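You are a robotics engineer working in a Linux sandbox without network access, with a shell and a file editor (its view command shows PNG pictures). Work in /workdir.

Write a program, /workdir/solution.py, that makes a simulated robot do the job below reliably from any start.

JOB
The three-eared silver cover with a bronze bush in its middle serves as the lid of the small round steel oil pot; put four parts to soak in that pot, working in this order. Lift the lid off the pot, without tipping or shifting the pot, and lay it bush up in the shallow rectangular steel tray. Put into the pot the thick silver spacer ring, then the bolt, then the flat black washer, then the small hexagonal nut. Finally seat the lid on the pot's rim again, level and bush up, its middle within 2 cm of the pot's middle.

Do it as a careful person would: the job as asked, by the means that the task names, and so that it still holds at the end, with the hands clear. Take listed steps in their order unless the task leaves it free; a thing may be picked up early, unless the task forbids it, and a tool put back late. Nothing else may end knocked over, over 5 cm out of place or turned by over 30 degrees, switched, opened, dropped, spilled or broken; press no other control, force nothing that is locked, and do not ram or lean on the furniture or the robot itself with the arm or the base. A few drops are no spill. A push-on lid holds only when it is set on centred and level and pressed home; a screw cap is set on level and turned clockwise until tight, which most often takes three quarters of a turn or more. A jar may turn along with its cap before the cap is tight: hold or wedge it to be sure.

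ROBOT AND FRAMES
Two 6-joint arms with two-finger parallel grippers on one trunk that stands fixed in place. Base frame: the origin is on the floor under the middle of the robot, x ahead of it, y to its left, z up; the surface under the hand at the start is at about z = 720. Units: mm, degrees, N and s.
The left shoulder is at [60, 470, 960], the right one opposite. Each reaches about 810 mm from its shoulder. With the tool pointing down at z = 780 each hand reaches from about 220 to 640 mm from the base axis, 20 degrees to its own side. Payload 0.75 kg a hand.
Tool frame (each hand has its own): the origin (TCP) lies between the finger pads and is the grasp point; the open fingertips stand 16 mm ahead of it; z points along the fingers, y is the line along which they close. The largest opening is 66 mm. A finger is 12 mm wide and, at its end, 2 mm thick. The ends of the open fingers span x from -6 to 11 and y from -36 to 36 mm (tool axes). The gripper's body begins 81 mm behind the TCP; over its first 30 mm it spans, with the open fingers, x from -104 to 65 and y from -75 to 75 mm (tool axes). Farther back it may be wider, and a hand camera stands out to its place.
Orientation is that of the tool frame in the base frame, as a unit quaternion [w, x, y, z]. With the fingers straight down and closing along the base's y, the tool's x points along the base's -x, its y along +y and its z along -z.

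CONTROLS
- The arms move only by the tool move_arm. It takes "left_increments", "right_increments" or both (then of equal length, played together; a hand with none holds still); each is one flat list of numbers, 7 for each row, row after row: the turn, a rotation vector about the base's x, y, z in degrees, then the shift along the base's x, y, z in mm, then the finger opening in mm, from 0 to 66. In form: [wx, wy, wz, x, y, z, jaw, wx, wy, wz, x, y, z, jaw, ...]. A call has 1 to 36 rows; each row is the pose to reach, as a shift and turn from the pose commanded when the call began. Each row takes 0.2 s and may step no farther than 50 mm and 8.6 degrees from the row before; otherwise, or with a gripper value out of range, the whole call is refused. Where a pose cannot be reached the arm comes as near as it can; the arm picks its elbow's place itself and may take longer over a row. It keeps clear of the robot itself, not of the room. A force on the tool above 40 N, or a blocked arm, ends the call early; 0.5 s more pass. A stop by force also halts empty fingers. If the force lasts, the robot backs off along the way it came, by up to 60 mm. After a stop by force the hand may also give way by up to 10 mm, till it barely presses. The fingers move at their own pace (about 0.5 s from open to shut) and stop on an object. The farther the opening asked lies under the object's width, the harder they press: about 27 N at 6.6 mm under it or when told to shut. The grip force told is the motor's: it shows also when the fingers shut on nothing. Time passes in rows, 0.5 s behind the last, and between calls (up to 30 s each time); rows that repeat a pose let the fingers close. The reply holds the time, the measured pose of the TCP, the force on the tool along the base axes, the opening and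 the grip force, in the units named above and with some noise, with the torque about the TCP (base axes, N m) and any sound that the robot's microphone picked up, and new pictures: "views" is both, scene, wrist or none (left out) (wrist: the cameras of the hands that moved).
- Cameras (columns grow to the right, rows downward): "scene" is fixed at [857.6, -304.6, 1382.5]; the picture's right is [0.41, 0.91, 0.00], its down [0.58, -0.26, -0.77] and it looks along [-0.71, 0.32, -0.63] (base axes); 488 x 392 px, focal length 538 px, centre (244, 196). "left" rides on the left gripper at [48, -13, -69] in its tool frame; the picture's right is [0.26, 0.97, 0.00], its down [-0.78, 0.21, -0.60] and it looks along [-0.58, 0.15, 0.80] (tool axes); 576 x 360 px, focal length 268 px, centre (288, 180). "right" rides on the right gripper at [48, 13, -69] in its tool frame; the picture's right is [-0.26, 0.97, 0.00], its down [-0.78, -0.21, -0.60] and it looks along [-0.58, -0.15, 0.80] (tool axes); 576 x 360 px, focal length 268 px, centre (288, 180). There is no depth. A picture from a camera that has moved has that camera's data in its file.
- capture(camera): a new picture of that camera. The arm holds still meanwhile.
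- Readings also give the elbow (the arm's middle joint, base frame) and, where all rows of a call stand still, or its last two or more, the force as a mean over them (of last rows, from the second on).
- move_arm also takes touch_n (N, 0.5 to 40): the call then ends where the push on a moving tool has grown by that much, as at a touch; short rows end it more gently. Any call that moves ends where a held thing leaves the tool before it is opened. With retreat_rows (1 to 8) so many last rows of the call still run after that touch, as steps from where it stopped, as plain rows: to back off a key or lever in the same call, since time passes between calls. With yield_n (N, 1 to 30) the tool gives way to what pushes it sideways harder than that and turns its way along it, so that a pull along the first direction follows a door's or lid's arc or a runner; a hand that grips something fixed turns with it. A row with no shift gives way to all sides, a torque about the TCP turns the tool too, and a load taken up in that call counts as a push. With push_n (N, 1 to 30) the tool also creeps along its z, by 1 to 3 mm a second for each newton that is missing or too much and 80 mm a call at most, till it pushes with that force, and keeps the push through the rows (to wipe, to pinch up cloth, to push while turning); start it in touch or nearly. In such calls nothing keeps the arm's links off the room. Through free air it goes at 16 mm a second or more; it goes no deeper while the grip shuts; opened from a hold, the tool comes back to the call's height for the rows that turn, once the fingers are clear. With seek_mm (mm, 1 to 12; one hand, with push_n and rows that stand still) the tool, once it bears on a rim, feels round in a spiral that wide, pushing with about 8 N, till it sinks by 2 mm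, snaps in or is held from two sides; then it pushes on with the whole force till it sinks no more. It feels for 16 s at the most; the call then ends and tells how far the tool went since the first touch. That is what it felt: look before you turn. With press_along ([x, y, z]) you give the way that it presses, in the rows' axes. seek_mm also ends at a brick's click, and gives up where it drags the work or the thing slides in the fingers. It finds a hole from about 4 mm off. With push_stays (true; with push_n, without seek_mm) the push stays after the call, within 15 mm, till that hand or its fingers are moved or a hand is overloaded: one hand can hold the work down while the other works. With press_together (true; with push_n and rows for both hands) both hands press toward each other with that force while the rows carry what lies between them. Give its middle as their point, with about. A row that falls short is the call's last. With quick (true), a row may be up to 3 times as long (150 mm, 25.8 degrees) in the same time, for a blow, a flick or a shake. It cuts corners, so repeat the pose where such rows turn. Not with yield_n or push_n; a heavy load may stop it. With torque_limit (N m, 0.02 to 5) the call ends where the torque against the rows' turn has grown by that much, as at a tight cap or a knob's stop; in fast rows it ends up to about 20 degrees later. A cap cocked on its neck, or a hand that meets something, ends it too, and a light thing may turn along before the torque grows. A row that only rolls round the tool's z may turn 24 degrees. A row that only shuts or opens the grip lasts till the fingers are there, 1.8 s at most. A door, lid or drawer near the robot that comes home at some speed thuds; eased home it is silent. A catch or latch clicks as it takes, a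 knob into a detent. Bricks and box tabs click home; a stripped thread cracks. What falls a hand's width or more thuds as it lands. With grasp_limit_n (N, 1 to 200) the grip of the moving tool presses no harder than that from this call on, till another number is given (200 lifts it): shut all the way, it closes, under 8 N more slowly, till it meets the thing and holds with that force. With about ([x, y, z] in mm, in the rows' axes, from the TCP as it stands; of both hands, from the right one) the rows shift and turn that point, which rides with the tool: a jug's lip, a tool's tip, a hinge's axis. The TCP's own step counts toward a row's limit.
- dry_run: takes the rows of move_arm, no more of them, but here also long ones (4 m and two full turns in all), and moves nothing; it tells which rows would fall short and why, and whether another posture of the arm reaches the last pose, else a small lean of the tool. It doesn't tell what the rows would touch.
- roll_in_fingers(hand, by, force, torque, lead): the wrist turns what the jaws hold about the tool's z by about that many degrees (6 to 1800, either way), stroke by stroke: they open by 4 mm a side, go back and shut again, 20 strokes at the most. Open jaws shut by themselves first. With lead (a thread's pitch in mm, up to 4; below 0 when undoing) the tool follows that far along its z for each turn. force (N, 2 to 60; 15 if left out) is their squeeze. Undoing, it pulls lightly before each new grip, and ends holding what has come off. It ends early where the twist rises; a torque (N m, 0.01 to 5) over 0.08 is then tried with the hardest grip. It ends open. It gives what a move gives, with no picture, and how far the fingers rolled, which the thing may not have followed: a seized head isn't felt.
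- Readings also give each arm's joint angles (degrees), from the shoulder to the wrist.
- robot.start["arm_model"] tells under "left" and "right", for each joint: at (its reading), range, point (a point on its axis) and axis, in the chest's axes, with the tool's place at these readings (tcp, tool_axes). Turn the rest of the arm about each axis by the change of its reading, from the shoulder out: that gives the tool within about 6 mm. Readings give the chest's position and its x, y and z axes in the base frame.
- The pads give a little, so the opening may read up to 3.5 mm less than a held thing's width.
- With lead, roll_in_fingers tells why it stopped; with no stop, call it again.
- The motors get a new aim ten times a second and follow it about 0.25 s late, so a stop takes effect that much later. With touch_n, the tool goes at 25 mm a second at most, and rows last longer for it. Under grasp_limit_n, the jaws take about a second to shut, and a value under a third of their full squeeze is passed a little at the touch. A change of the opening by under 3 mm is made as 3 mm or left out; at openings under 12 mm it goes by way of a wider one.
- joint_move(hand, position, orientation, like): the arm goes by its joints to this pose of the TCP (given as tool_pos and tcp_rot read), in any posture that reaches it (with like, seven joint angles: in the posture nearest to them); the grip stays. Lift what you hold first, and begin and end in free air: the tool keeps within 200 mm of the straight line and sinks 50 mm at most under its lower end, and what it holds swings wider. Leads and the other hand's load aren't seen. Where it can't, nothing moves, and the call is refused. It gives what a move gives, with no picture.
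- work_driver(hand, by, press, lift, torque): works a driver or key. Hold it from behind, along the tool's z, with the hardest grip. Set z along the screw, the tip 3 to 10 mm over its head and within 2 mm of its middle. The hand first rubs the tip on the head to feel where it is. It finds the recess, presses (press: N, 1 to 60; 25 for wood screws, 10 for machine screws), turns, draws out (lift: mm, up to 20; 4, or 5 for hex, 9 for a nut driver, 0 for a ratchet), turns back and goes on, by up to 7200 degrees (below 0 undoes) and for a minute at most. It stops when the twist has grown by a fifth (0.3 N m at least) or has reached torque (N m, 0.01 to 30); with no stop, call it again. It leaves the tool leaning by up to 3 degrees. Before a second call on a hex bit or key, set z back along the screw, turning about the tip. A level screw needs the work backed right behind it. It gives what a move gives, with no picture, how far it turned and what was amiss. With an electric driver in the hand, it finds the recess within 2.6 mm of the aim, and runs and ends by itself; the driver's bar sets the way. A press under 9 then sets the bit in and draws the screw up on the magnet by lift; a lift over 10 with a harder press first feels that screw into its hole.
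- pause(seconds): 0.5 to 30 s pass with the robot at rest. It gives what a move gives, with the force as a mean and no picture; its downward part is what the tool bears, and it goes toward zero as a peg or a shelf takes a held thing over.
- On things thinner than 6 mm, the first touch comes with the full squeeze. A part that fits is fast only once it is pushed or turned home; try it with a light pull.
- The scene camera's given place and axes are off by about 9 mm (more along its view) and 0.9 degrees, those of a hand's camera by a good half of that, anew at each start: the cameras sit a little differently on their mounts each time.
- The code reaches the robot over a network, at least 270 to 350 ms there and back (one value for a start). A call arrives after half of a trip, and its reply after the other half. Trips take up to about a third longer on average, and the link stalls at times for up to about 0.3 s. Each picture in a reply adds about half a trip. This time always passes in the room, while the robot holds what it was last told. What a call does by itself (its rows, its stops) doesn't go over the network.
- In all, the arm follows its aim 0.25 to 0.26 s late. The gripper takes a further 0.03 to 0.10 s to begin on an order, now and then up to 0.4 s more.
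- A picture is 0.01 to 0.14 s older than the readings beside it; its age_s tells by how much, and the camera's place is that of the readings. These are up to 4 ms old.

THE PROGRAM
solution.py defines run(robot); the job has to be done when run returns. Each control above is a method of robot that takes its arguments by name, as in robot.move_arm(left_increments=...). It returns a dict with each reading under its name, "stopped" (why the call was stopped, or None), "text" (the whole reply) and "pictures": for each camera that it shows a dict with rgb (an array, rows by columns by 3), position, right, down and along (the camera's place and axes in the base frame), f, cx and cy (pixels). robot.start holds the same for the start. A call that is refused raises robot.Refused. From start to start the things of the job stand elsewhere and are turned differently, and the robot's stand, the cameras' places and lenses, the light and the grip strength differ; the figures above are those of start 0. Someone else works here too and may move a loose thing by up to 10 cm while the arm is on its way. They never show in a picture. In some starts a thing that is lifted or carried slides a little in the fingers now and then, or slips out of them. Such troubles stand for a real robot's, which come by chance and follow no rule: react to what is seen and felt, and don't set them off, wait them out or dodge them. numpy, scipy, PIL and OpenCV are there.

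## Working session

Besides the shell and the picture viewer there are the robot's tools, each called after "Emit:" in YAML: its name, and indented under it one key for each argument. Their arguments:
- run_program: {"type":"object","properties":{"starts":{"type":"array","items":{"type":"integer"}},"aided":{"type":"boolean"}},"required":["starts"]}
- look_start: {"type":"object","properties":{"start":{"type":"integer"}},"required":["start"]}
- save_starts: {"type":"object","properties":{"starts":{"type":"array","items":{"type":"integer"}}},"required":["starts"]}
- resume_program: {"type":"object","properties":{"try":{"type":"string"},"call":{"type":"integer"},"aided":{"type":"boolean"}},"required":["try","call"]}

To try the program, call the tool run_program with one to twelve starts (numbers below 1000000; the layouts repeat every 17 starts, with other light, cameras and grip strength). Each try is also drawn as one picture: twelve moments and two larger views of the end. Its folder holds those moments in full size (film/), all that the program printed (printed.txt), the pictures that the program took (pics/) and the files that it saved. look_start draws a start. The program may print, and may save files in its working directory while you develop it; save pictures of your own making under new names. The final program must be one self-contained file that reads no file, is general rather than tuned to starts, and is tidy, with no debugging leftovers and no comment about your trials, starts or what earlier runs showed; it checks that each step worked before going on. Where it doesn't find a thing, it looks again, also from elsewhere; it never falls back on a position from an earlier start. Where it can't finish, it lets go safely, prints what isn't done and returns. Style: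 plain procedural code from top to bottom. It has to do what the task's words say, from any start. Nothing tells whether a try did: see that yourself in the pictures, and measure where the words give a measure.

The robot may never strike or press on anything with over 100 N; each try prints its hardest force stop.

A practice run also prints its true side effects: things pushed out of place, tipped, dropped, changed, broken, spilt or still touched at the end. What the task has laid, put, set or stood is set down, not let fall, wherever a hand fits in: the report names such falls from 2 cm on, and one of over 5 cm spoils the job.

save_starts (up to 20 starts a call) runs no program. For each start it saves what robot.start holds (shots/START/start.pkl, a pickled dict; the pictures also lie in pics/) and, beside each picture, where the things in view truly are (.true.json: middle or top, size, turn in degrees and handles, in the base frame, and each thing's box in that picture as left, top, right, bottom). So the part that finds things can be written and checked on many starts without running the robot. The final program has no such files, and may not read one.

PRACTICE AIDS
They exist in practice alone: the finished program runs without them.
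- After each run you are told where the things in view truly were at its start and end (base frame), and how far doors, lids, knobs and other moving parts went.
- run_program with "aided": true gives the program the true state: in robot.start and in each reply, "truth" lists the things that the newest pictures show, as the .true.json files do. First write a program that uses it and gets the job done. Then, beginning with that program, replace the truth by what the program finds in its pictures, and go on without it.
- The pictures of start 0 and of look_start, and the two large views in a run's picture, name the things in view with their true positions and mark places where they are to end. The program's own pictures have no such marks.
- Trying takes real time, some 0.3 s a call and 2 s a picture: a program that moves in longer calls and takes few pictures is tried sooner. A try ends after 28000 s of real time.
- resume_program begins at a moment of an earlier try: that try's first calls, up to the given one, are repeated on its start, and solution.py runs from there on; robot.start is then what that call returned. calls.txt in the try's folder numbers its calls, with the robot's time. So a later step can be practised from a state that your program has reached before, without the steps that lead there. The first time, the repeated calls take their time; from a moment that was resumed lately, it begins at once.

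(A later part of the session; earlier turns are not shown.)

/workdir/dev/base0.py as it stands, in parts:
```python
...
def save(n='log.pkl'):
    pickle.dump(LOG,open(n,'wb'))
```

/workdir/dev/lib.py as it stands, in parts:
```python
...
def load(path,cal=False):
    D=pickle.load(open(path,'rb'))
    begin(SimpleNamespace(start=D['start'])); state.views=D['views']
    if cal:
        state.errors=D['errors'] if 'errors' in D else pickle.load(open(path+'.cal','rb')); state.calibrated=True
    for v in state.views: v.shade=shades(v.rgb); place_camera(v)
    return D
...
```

```bash
cd /workdir && cat > dev/potcheck4.py <<'EOF'
import glob, json, numpy as np, cv2
from PIL import Image
pots={200:(529,34),201:(450,-22),202:(350,0),203:(545,-21),204:(400,-40),205:(402,0),206:(347,0),207:(400,-36),208:(400,-86),209:(400,-50),210:(400,-25),216:(400,-50)}
trays={200:(558,227),201:(383,197),202:(347,146),203:(620,227),204:(313,227),205:(328,231),206:(287,180),207:(318,213),208:(288,150),209:(413,115),210:(312,297),216:(320,248)}
def crop(f,p,size,s):
    c=json.load(open(f)); v=np.array(p,float)-c['position']
    u=c['cx']+c['f']*(v@c['right'])/(v@c['along']); w=c['cy']+c['f']*(v@c['down'])/(v@c['along'])
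    im=np.array(Image.open(f[:-5]+'.png').convert('RGB'))
    t=cv2.convertScaleAbs(cv2.resize(cv2.getRectSubPix(im,(size,size),(float(u),float(w))),(240,240),interpolation=cv2.INTER_CUBIC),alpha=1.35)
    cv2.putText(t,f'{s} {f.split("/")[-1][:3]}',(3,14),0,0.5,(255,0,0),1); return t
rows=[]
for s,(x,y) in pots.items():
    fs=sorted(f for f in glob.glob(f'runs/033_start{s}/pics/*.json') if 'scene' not in f and 'true' not in f)[22:]
    pos=np.array([json.load(open(f))['position'] for f in fs])
    cnt=[(np.linalg.norm(pos-p,axis=1)<14).sum() for p in pos]
    i0=min([i for i in range(len(fs)) if cnt[i]>=5],key=lambda i:np.hypot(pos[i,0]-x,pos[i,1]-y))
    ids=[i for i in range(len(fs)) if np.linalg.norm(pos[i]-pos[i0])<14]
    keep=[i for k,i in enumerate(ids) if k==0 or i-ids[k-1]>2]
    T=[crop(fs[min(i for i in range(len(fs)) if cnt[i]>=5)-3],(*trays[s],730),300,s)]+[crop(fs[i],(x,y,750),120,s) for i in keep]
    T+= [np.zeros((240,240,3),np.uint8)]*9
    rows.append(np.hstack(T[:8])); print(s,len(keep),' '.join(f.split('/')[-1][:5].replace('_','') for f in fs))
for k in range(3):
    Image.fromarray(np.vstack(rows[4*k:4*k+4])).save(f'dev/pot033_{k}.png')
EOF
python3 dev/potcheck4.py; for s in 200 201 202 203 204 205 206 207 208 209 210 216; do echo "== $s"; cat runs/033_start$s/printed.txt; done; ls runs/033_start200
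```

```text
200 5 066l 068l 078r 081l 092l 094l 096l 099l 101l 107l 109l 118l 135l 138l 140l 142l 149r 155r 157r 159r 166r 168r 178r 193l 195l 197l 200l 205l 207l 217l 231l 233l 235l 238l 243l 245l 255l 270l 272l 277l 279l 289r 291l 302l 304l 306l
201 6 066l 068l 079r 082l 094l 096l 098l 102r 104r 110r 112r 122r 137r 140r 142r 144r 150r 152r 164r 181r 183r 186r 188r 193r 195r 204r 218r 220r 223r 225r 232l 234l 242l 258r 260r 266l 268l 278r 280l 291r 293r 295r
202 6 066l 069l 080r 083l 095l 097l 099l 103r 105r 111r 113r 122r 137r 140r 142r 144r 150r 152r 162r 181r 183r 186r 188r 193r 195r 205r 220r 223r 225r 227r 234l 236l 244l 261r 263r 269l 271l 281r 283l 295r 297r 300r
203 5 066l 068l 079r 082l 093l 095l 098l 101r 104r 110r 112r 121r 136r 138r 140r 142r 148r 150r 160r 174r 176r 178r 180r 186r 188r 197r 213r 215r 218r 220r 222r 227r 229r 239r 253r 255r 257r 260r 265r 267r 276r 290r 292r 298l 300l 309r 311l 323r 325r 327r
204 6 067l 069l 080r 083l 095l 097l 100l 104r 106r 112r 114r 123r 138r 140r 142r 144r 150r 156r 158r 160r 166r 168r 178r 196r 198r 200r 202r 208r 210r 219r 236r 238r 240r 242r 248r 250r 259r 272r 274r 281l 283l 293r 295l 307r 309r 311r
205 6 065l 067l 078r 081l 094l 096l 099l 101l 103l 110r 112r 118r 121r 123r 129r 131r 140r 156l 158l 160l 163l 170r 172r 181r 199l 202l 204l 206l 213r 215r 223r 240l 242l 244l 246l 253r 255r 265r 280l 282l 287l 289l 299r 301l 311l 314l 316l
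206 6 065l 068l 079r 082l 094l 096l 099l 101l 103l 110r 113r 121r 138l 140l 142l 145l 152r 154r 164r 183l 185l 187l 189l 195l 197l 207l 222l 224l 226l 228l 235r 237r 247r 263l 265l 270l 272l 282r 284l 295l 297l 299l
207 6 065l 067l 078r 081l 092l 094l 096l 100r 102r 108r 110r 120r 135r 138r 140r 142r 148r 154r 156r 158r 165r 167r 177r 195r 197r 199r 201r 207r 209r 220r 236r 238r 240r 242r 248r 250r 260r 274r 277r 283l 285l 294r 296l 308r 310r 312r
208 6 066r 068r 079l 082r 095l 098l 101l 105r 107r 113r 115r 124r 139r 141r 144r 146r 152r 154r 164r 180r 183r 185r 187r 192r 195r 204r 220r 222r 224r 226r 232r 234r 239r 241r 244r 249r 251r 261r 275r 277r 282r 284r 294l 296r 307r 309r 311r
209 6 066l 068l 079r 082l 094l 096l 098l 102r 104r 110r 112r 122r 137r 140r 142r 144r 150r 152r 165r 182r 185r 187r 189r 194r 197r 208r 223r 225r 227r 229r 235r 237r 247r 260r 263r 269l 271l 281r 283l 295r 297r 300r
210 6 067l 069l 080r 083l 096l 099l 101l 105r 107r 113r 115r 124r 139r 141r 144r 146r 152r 154r 165r 183r 185r 188r 190r 195r 197r 208r 222r 225r 227r 229r 236l 238l 247l 263r 265r 271l 273l 284r 286l 298r 300r 303r
216 6 065l 067l 078r 081l 093l 095l 098l 102r 104r 110r 112r 122r 137r 139r 142r 144r 150r 152r 162r 180r 182r 184r 186r 192r 194r 205r 219r 221r 223r 225r 231r 233r 242r 256r 258r 265l 267l 278r 280l 292r 294r 298r
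== 200
The four parts are in the pot and the lid is back on it.
== 201
The four parts are in the pot and the lid is back on it.
== 202
The four parts are in the pot and the lid is back on it.
== 203
The four parts are in the pot and the lid is back on it.
== 204
The four parts are in the pot and the lid is back on it.
== 205
The four parts are in the pot and the lid is back on it.
== 206
The four parts are in the pot and the lid is back on it.
== 207
The four parts are in the pot and the lid is back on it.
== 208
The four parts are in the pot and the lid is back on it.
== 209
The four parts are in the pot and the lid is back on it.
== 210
The four parts are in the pot and the lid is back on it.
== 216
The four parts are in the pot and the lid is back on it.
calls.txt
film
film.png
pics
printed.txt
solution.py
```

View /workdir/dev/pot033_0.png

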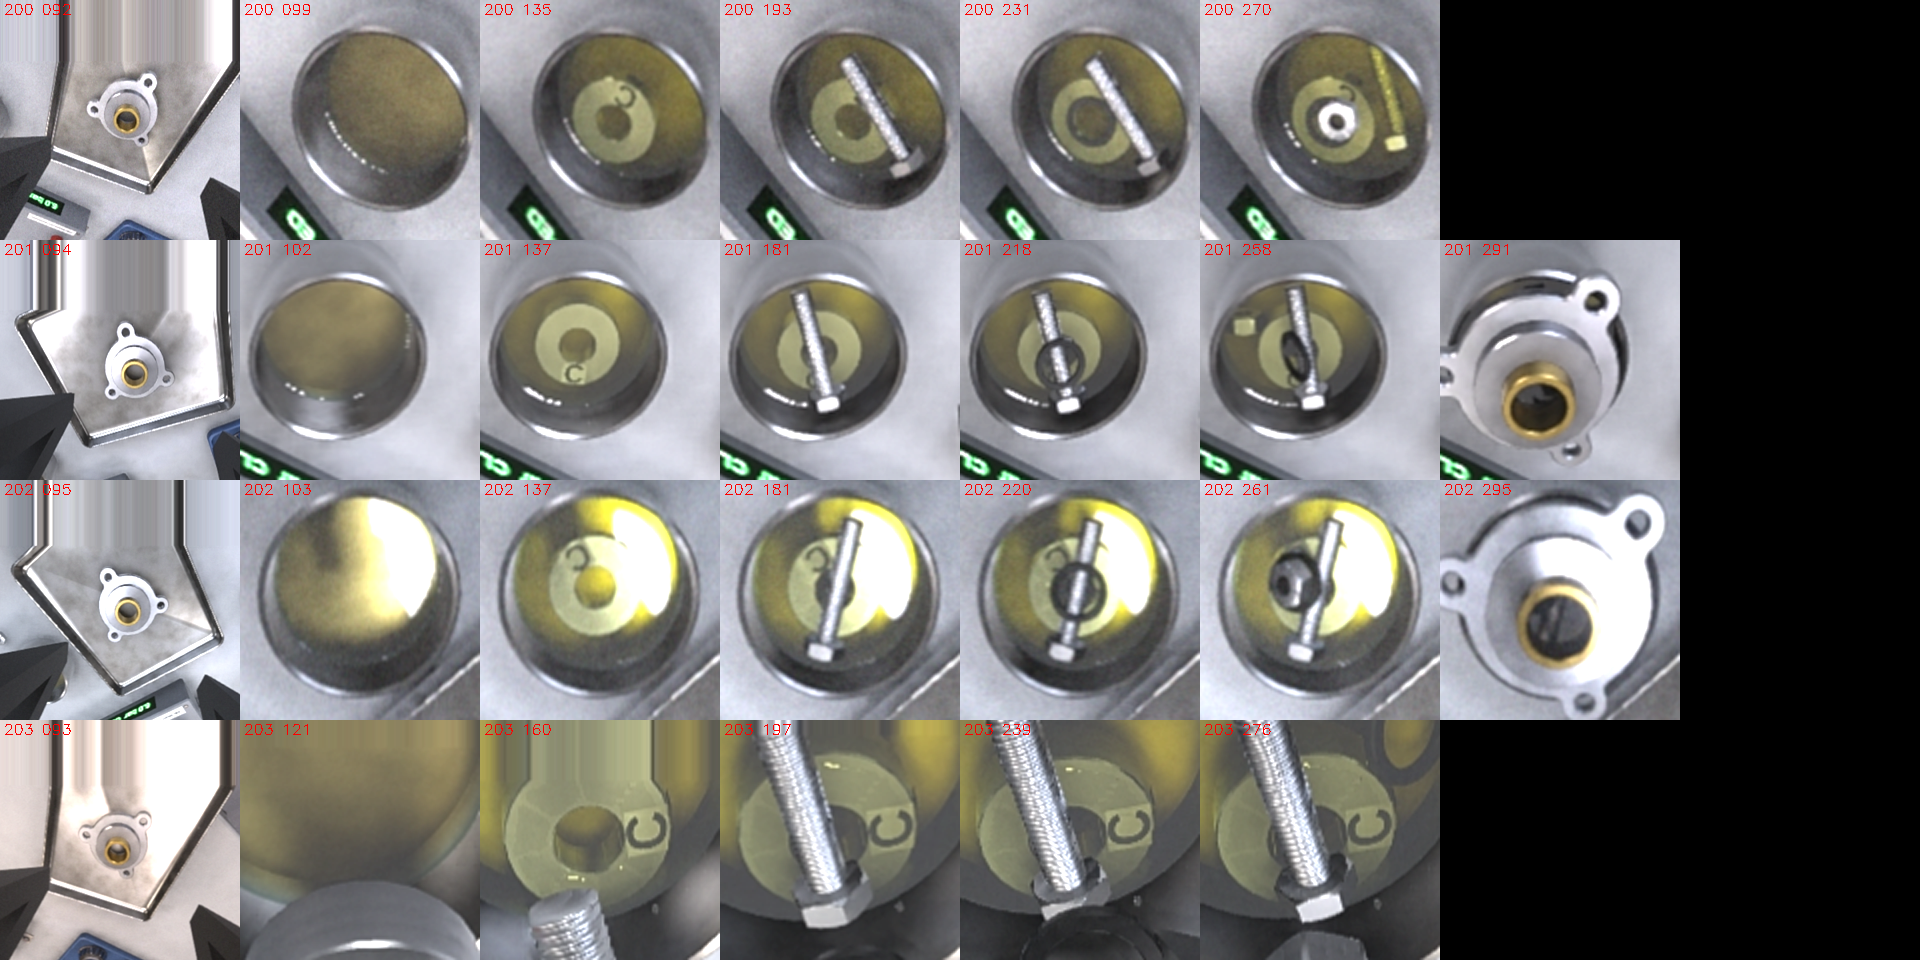

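View /workdir/dev/pot033_1.png

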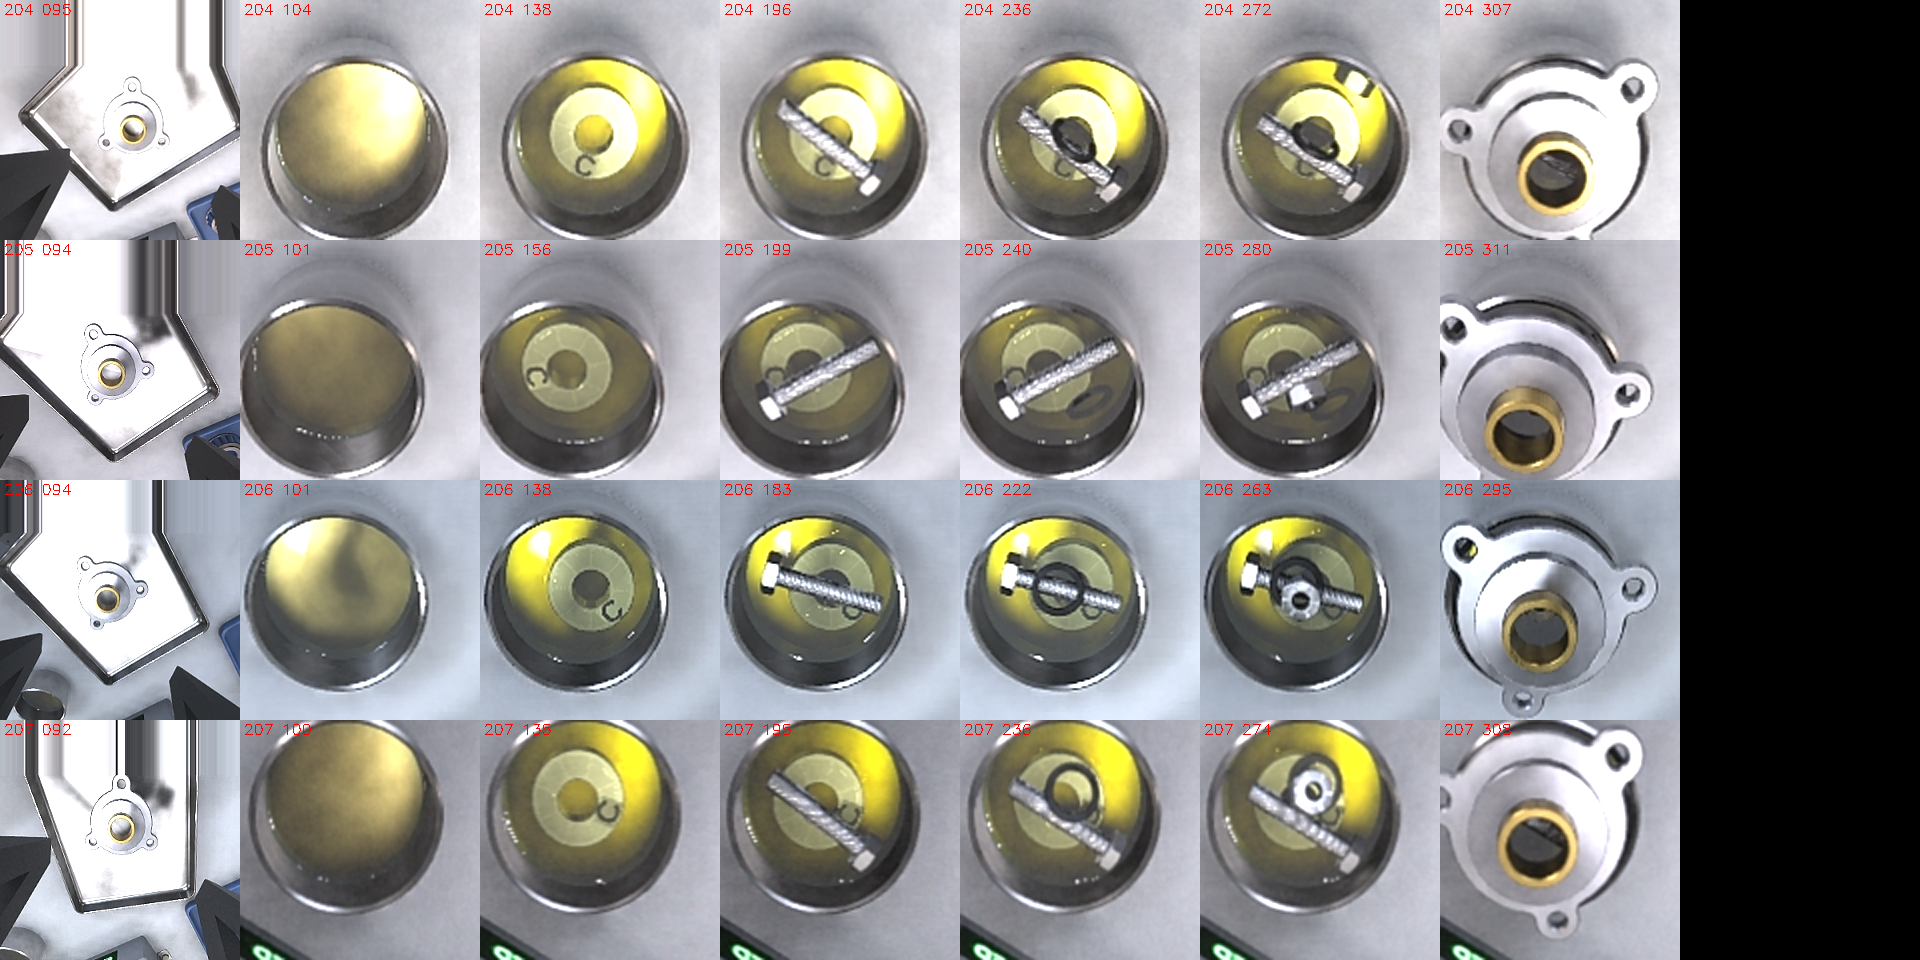

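View /workdir/dev/pot033_2.png

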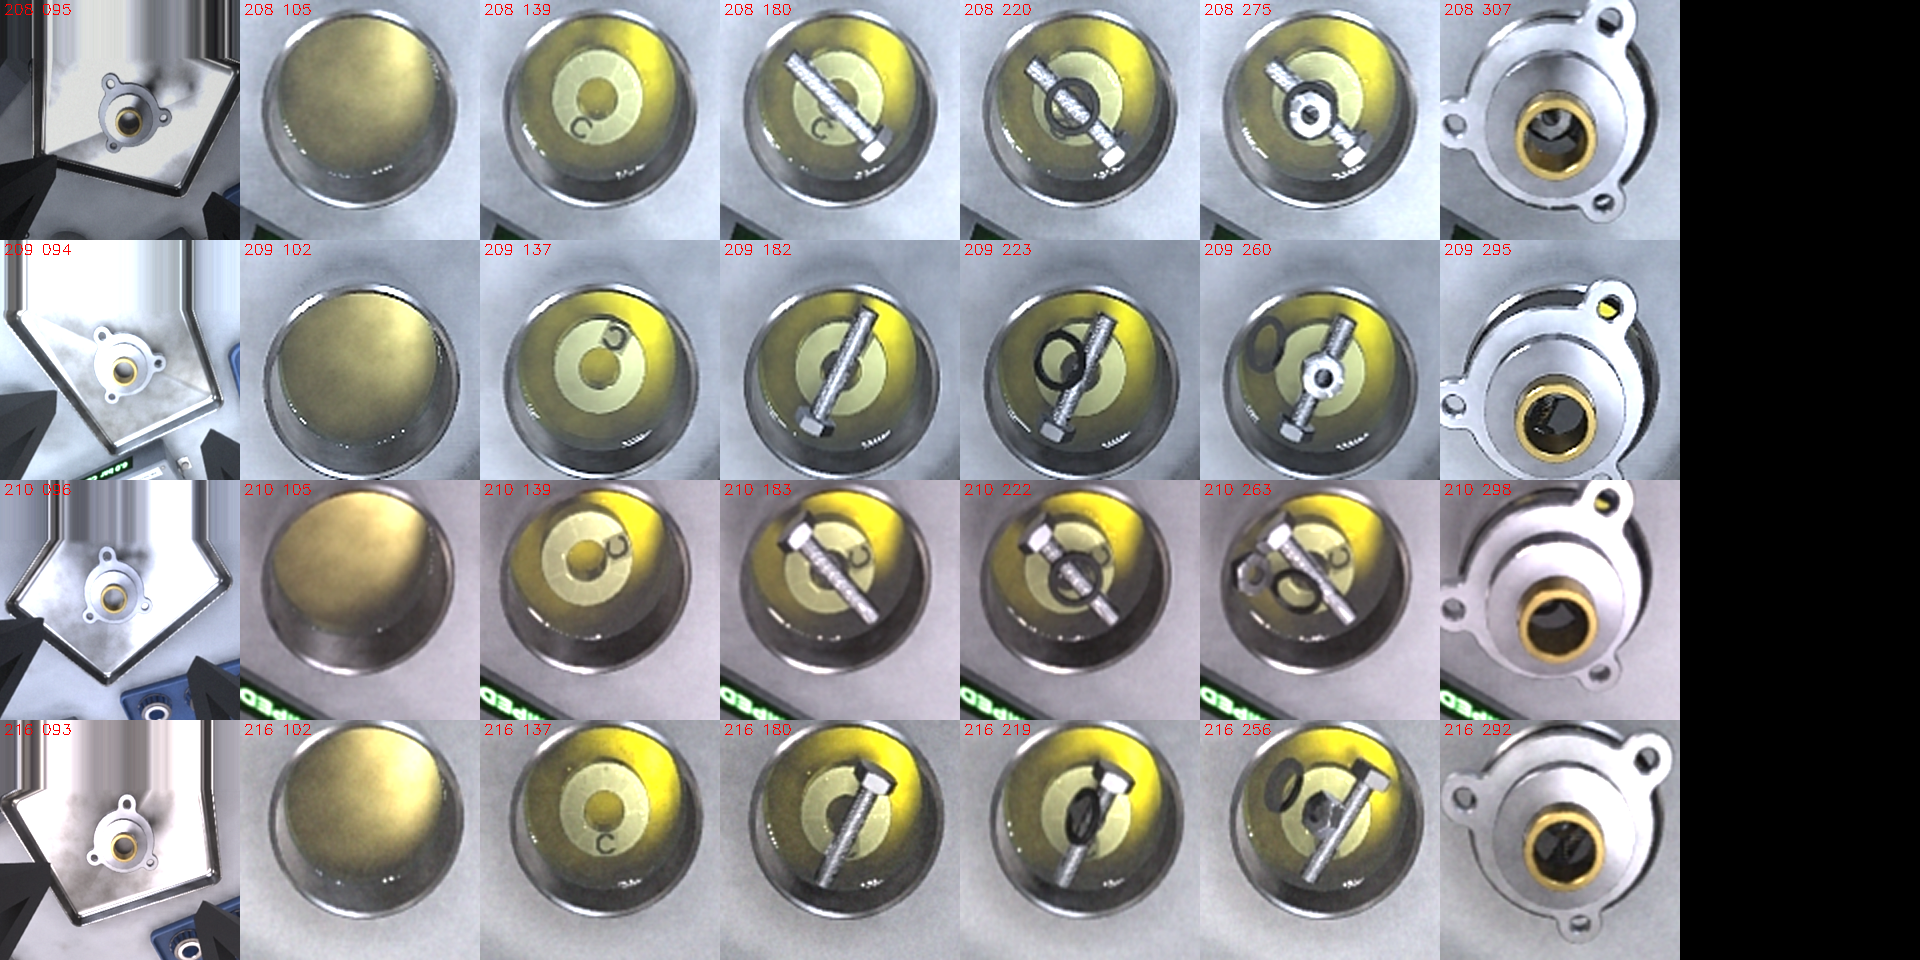

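```bash
cd /workdir && cat > dev/sheet.py <<'EOF'
import sys, glob, numpy as np, cv2
from PIL import Image
out=sys.argv[1]; T=[]
for spec in sys.argv[2:]:
    s,ns=spec.split(':')
    for n in ns.split(','):
        f=[g for g in glob.glob(f'runs/033_start{s}/pics/{int(n):03d}_*.png')][0]
        im=cv2.resize(np.array(Image.open(f).convert('RGB')),(480,300))
        im=cv2.convertScaleAbs(im,alpha=1.2)
        cv2.putText(im,f'{s} {f.split("/")[-1][:-4]}',(3,16),0,0.6,(255,0,0),2); T.append(im)
while len(T)%4: T.append(np.zeros((300,480,3),np.uint8))
Image.fromarray(np.vstack([np.hstack(T[i:i+4]) for i in range(0,len(T),4)])).save(out)
EOF
python3 dev/sheet.py dev/s1.png 203:136,174,213,253,290,323,325,327 200:231,270,302,306
python3 dev/sheet.py dev/s2.png 200:142,149,155,157,159,166,168,178 204:144,150,156,158,160,166,168,178
python3 dev/sheet.py dev/s3.png 205:103,110,112,118,121,123,129,131 207:142,148,154,156,158,165,167,177
python3 dev/sheet.py dev/s4.png 208:226,232,234,239,241,244,249,251
diff <(cut -c1-60 runs/033_start203/calls.txt | head -5) /dev/null | head; cat runs/033_start203/calls.txt | cut -c1-150 | sed -n '95,285p' | awk '{print}' | head -200
```

```text
1,5d0
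< 1 4.1 s move_arm
< 2 7.8 s move_arm
< 3 9.3 s move_arm
< 4 9.7 s capture
< 5 14.9 s move_arm
95 236.8 s capture
96 239.3 s move_arm
97 240.8 s move_arm
98 242.5 s move_arm
99 244.1 s move_arm
100 245.8 s move_arm
101 247.3 s move_arm
102 248.8 s move_arm
103 250.2 s move_arm
104 251.4 s move_arm
105 253.9 s move_arm
106 256.8 s move_arm
107 260.5 s move_arm
108 260.9 s capture
109 264.4 s move_arm
110 264.7 s capture
111 268.2 s move_arm
112 268.6 s capture
113 272.0 s move_arm
114 272.4 s capture
115 277.3 s dry_run
116 277.7 s dry_run
117 283.1 s move_arm
118 285.4 s move_arm
119 285.8 s capture
120 288.4 s move_arm
121 288.8 s capture
122 291.0 s move_arm
123 292.5 s move_arm
124 294.0 s move_arm
125 295.5 s move_arm
126 296.5 s move_arm
127 298.2 s move_arm
128 300.1 s move_arm
129 306.6 s move_arm
130 306.9 s capture
131 309.9 s move_arm
132 311.4 s move_arm
133 313.1 s move_arm
134 314.8 s move_arm
135 316.2 s move_arm
136 317.7 s move_arm
137 319.4 s move_arm
138 320.5 s move_arm
139 322.5 s move_arm
140 325.4 s move_arm
141 329.3 s move_arm
142 329.6 s capture
143 333.1 s move_arm
144 333.4 s capture
145 336.9 s move_arm
146 337.2 s capture
147 340.7 s move_arm
148 341.0 s capture
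149 342.5 s dry_run
150 342.9 s dry_run
151 347.8 s move_arm
152 350.1 s move_arm
153 350.4 s capture
154 353.1 s move_arm
155 353.4 s capture
156 355.6 s move_arm
157 357.1 s move_arm
158 358.5 s move_arm
159 359.6 s move_arm
160 361.3 s move_arm
161 363.2 s move_arm
162 367.2 s move_arm
163 367.6 s capture
164 370.1 s move_arm
165 371.6 s move_arm
166 373.1 s move_arm
167 374.9 s move_arm
168 378.4 s move_arm
169 382.2 s move_arm
170 383.7 s move_arm
171 385.1 s move_arm
172 386.6 s move_arm
173 388.3 s move_arm
174 389.4 s move_arm
175 391.5 s move_arm
176 394.4 s move_arm
177 398.7 s move_arm
178 399.0 s capture
179 402.5 s move_arm
180 402.9 s capture
181 407.0 s move_arm
182 407.3 s capture
183 410.8 s move_arm
184 411.1 s capture
185 416.0 s move_arm
186 416.3 s capture
187 417.9 s dry_run
188 418.3 s dry_run
189 422.8 s move_arm
190 425.0 s move_arm
191 425.4 s capture
192 427.9 s move_arm
193 428.3 s capture
194 430.6 s move_arm
195 432.1 s move_arm
196 433.6 s move_arm
197 435.1 s move_arm
198 436.2 s move_arm
199 437.8 s move_arm
200 439.7 s move_arm
201 443.8 s move_arm
202 444.1 s capture
203 446.7 s move_arm
204 448.1 s move_arm
205 449.8 s move_arm
206 451.5 s move_arm
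207 453.0 s move_arm
208 454.4 s move_arm
209 456.1 s move_arm
210 457.9 s move_arm
211 458.9 s move_arm
212 461.3 s move_arm
213 464.1 s move_arm
214 468.2 s move_arm
215 468.6 s capture
216 472.0 s move_arm
217 472.4 s capture
218 475.9 s move_arm
219 476.2 s capture
220 479.6 s move_arm
221 480.0 s capture
222 484.9 s dry_run
223 485.3 s dry_run
224 491.3 s move_arm
225 493.6 s move_arm
226 493.9 s capture
227 496.5 s move_arm
228 496.9 s capture
229 499.1 s move_arm
230 500.6 s move_arm
231 502.0 s move_arm
232 503.1 s move_arm
233 504.7 s move_arm
234 506.6 s move_arm
235 511.7 s move_arm
236 512.0 s capture
237 514.3 s move_arm
238 515.8 s move_arm
239 517.2 s move_arm
240 518.7 s move_arm
241 520.2 s move_arm
242 521.6 s move_arm
243 523.4 s move_arm
244 525.0 s move_arm
245 526.0 s move_arm
246 528.6 s move_arm
247 531.4 s move_arm
248 535.4 s move_arm
249 535.8 s capture
250 539.2 s move_arm
251 539.6 s capture
252 545.1 s move_arm
253 545.5 s dry_run
254 545.9 s dry_run
255 551.8 s move_arm
256 554.0 s move_arm
257 554.4 s capture
258 556.8 s move_arm
259 557.1 s capture
260 559.4 s move_arm
261 560.9 s move_arm
262 561.9 s move_arm
263 563.6 s move_arm
264 565.5 s move_arm
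265 571.7 s move_arm
266 575.5 s move_arm
267 575.8 s capture
268 580.1 s move_arm
269 580.4 s capture
270 583.3 s move_arm
271 584.9 s move_arm
272 586.3 s move_arm
273 587.8 s move_arm
274 589.4 s move_arm
275 590.5 s move_arm
276 592.5 s move_arm
277 595.5 s move_arm
278 601.8 s move_arm
279 606.8 s move_arm
280 607.2 s capture
281 611.2 s move_arm
282 611.6 s capture
283 617.1 s move_arm
284 617.4 s capture
285 623.1 s move_arm
```

View /workdir/dev/s1.png

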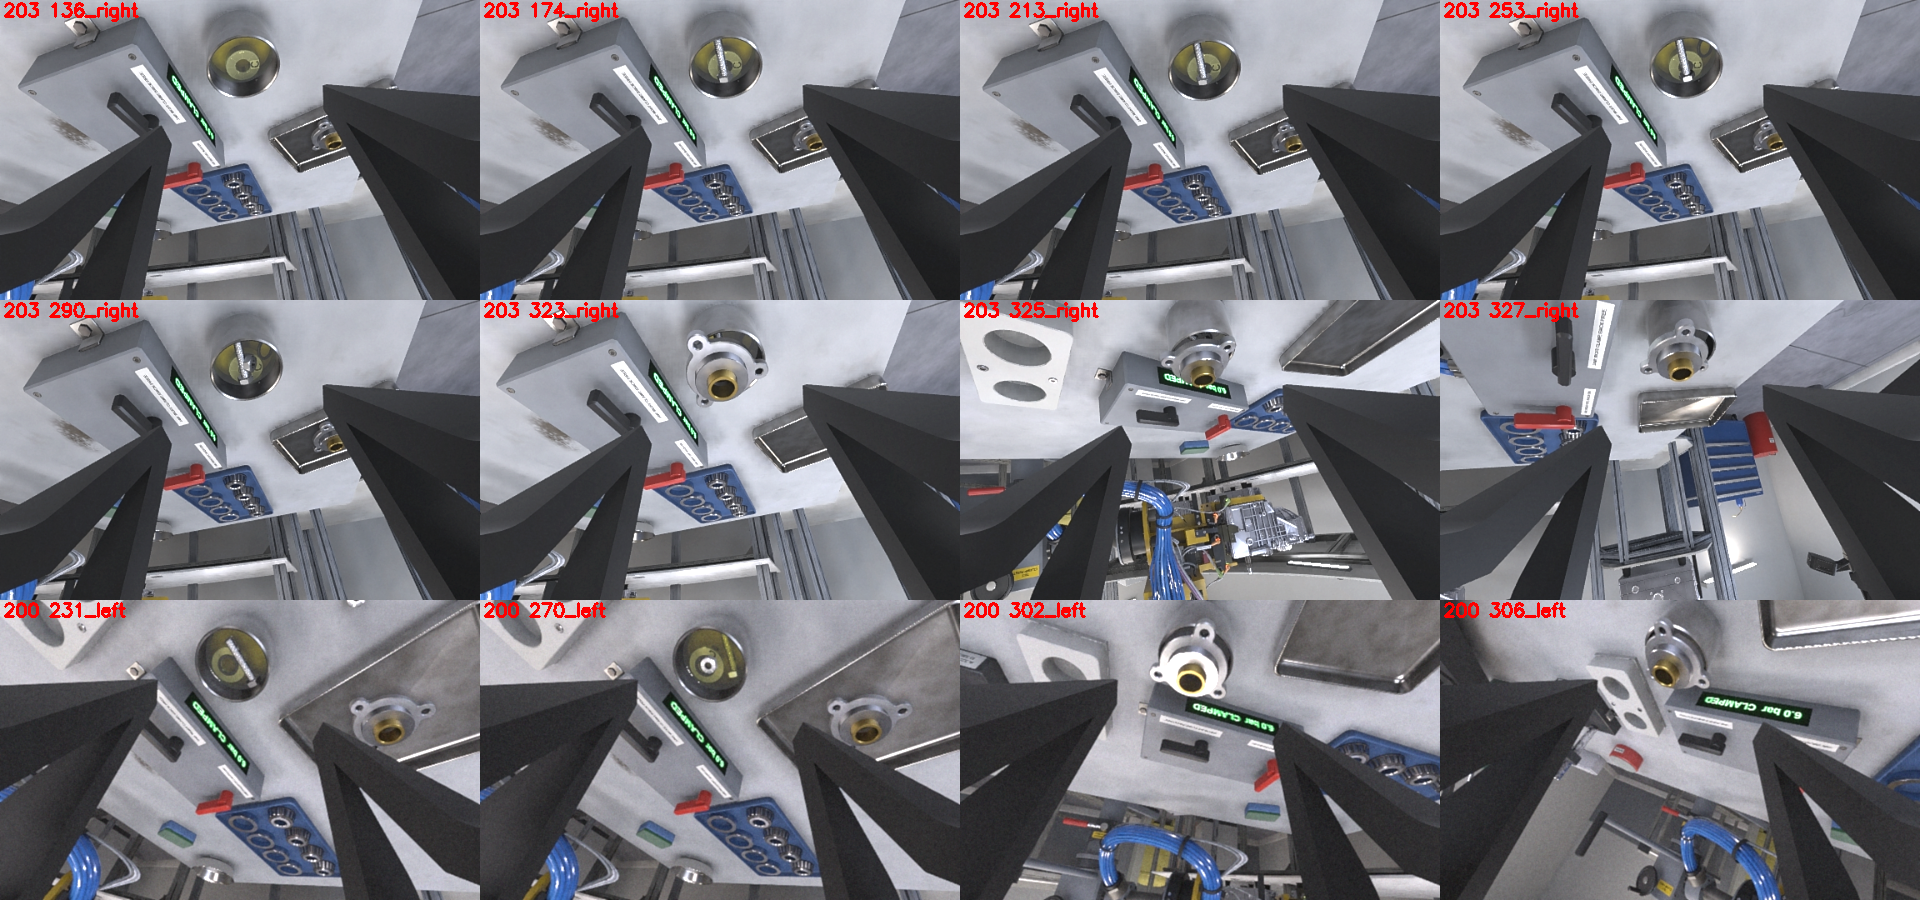

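```bash
cd /workdir && python3 dev/sheet.py dev/s5.png 203:180,186,188,197,213,220,222,227,229,239,253,260 && python3 - <<'EOF'
import json, numpy as np, cv2, glob
from PIL import Image
def crop(f,p,size,s):
    c=json.load(open(f)); v=np.array(p,float)-c['position']
    u=c['cx']+c['f']*(v@c['right'])/(v@c['along']); w=c['cy']+c['f']*(v@c['down'])/(v@c['along'])
    im=np.array(Image.open(f[:-5]+'.png').convert('RGB'))
    t=cv2.convertScaleAbs(cv2.resize(cv2.getRectSubPix(im,(size,size),(float(u),float(w))),(380,380),interpolation=cv2.INTER_CUBIC),alpha=1.6)
    cv2.putText(t,f'{s} {f.split("/")[-1][:3]}',(3,14),0,0.5,(255,0,0),1); return t
a=[crop(glob.glob(f'runs/033_start203/pics/{n}_right.json')[0],(545,-21,750),110,203) for n in (136,174,213,253,290)]
b=[crop(glob.glob(f'runs/033_start200/pics/{n:03d}_left.json')[0],(529,34,750),120,200) for n in (99,135,193,231,270)]
Image.fromarray(np.vstack([np.hstack(a),np.hstack(b)])).save('dev/s6.png')
EOF
grep -n "def put_in_pot" -A70 solution.py | head -150; grep -n "^def " solution.py
```

```text
34:def turn(degrees):
39:def turn_between(start, end):
43:def heading(yaw):
47:def tool_axes(yaw, tilt=0.0, lean=0.0):
53:def forward(hand, angles):
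69:def inverse(hand, tips, axes):
93:def wrap(degrees):
97:def strain(hand, poses):
107:def gravity_torque(points, axes, tip):
116:def misread(errors, torque):
121:def correction(errors, points, axes, torque):
134:def correction_at(hand, angles):
139:def read_pose(hand):
145:def read_angles(hand):
149:def true_pose(hand):
156:def pose_now(hand):
164:def postures(hand, poses):
168:def commands(hand, angles, ways=0.0):
179:def begin(robot):
200:def resting_command(hand):
205:def rows_for(hand, way):
211:def send(hand, way):
219:def within_reach(hand, pose, longest=588.0):
226:def way_to(hand, poses, step):
250:def follow(hand, poses, step):
257:def trim(hand):
263:def width(hand):
267:def move(hand, *poses, step=32.0):
289:def lower(hand, pose):
298:def feel_down(hand, pose, give=4.5):
307:def rise(hand, by):
311:def set_jaw(hand, opening):
319:def look(hand):
341:def shades(rgb):
349:def place_camera(view):
363:def hide(view, corners, margin):
370:def pixels(view, points):
375:def from_above(view, image, xs, ys, z):
383:def landmarks(view):
404:def pair_landmarks(views):
420:def calibrate(views):
463:def disc(radius):
467:def hexagon(across):
471:def box(length, width, middle=0.0):
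475:def bolt_shape(p):
479:def kind(outline, top, height, reach, enough, marks, turns=(0,), grain=1.0):
504:def edges(view, xs, ys, z):
512:def layer(views, xs, ys, z):
525:def stencil(mark, outline, points):
539:def likeness(name, views, xs, ys, base, turns):
560:def summit(values, ticks):
569:def best_match(name, views, near, within, base, turns, allowed=None):
581:def at_best_height(thing, views, span):
588:def find(name, views, near, within, base, allowed=None, sure=1.0):
599:def grip(width, opening, height, radius, clear, period, tilt, lean, slant, along=(0,)):
619:def map_clutter(views):
650:def from_outline(thing, points):
655:def circle(middle, radius, count=24):
660:def obstacles(near, besides):
672:def gaps(points, poses, opening):
682:def room(points, poses, opening):
688:def crowding(points, poses, opening, margin):
700:def backed(pose, by):
707:def bearing(hand, place):
712:def stances(hand, tips, yaws, tilts, leans, highest):
723:def plans(thing, goal, margin):
750:def allowed(hand, pose):
756:def seat_in_pot(held, pose):
771:def viewpoints(hand, target, count):
800:def other(hand):
804:def travel(hand, pose):
812:def park(hand):
819:def survey():
830:def look_round(place, count=3):
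840:def watch(hand, place):
855:def still_there(name, view):
865:def on_bench(points):
870:def in_tray(points):
875:def spot(name, views, near, within, sure=1.0):
888:def seek(name, near, sure=1.0):
897:def search(name, near):
903:def on_pot(lid):
907:def note(thing):
914:def take_stock():
932:def holds(hand, name):
936:def shift_of(seen, known):
942:def close_in(hand, name, pose):
966:def note_obstacle(hand):
973:def take(hand, name, pose):
995:def choose(name, goal):
1005:def pick_up(name, goal):
1016:def let_go(hand, opening):
1022:def carry(hand, name, pose, extra=0):
1034:def set_down(hand, name, pose):
1040:def put_back():
1052:def lower_lid(hand, pose, onto, goal):
1062:def lay_lid(onto, height, slack):
1081:def look_into_pot():
1097:def gained(before, after):
1107:def lower_into_pot(hand, name, pose):
1121:def soak(name):
1141:def withdraw(robot):
1152:def run(robot):
```

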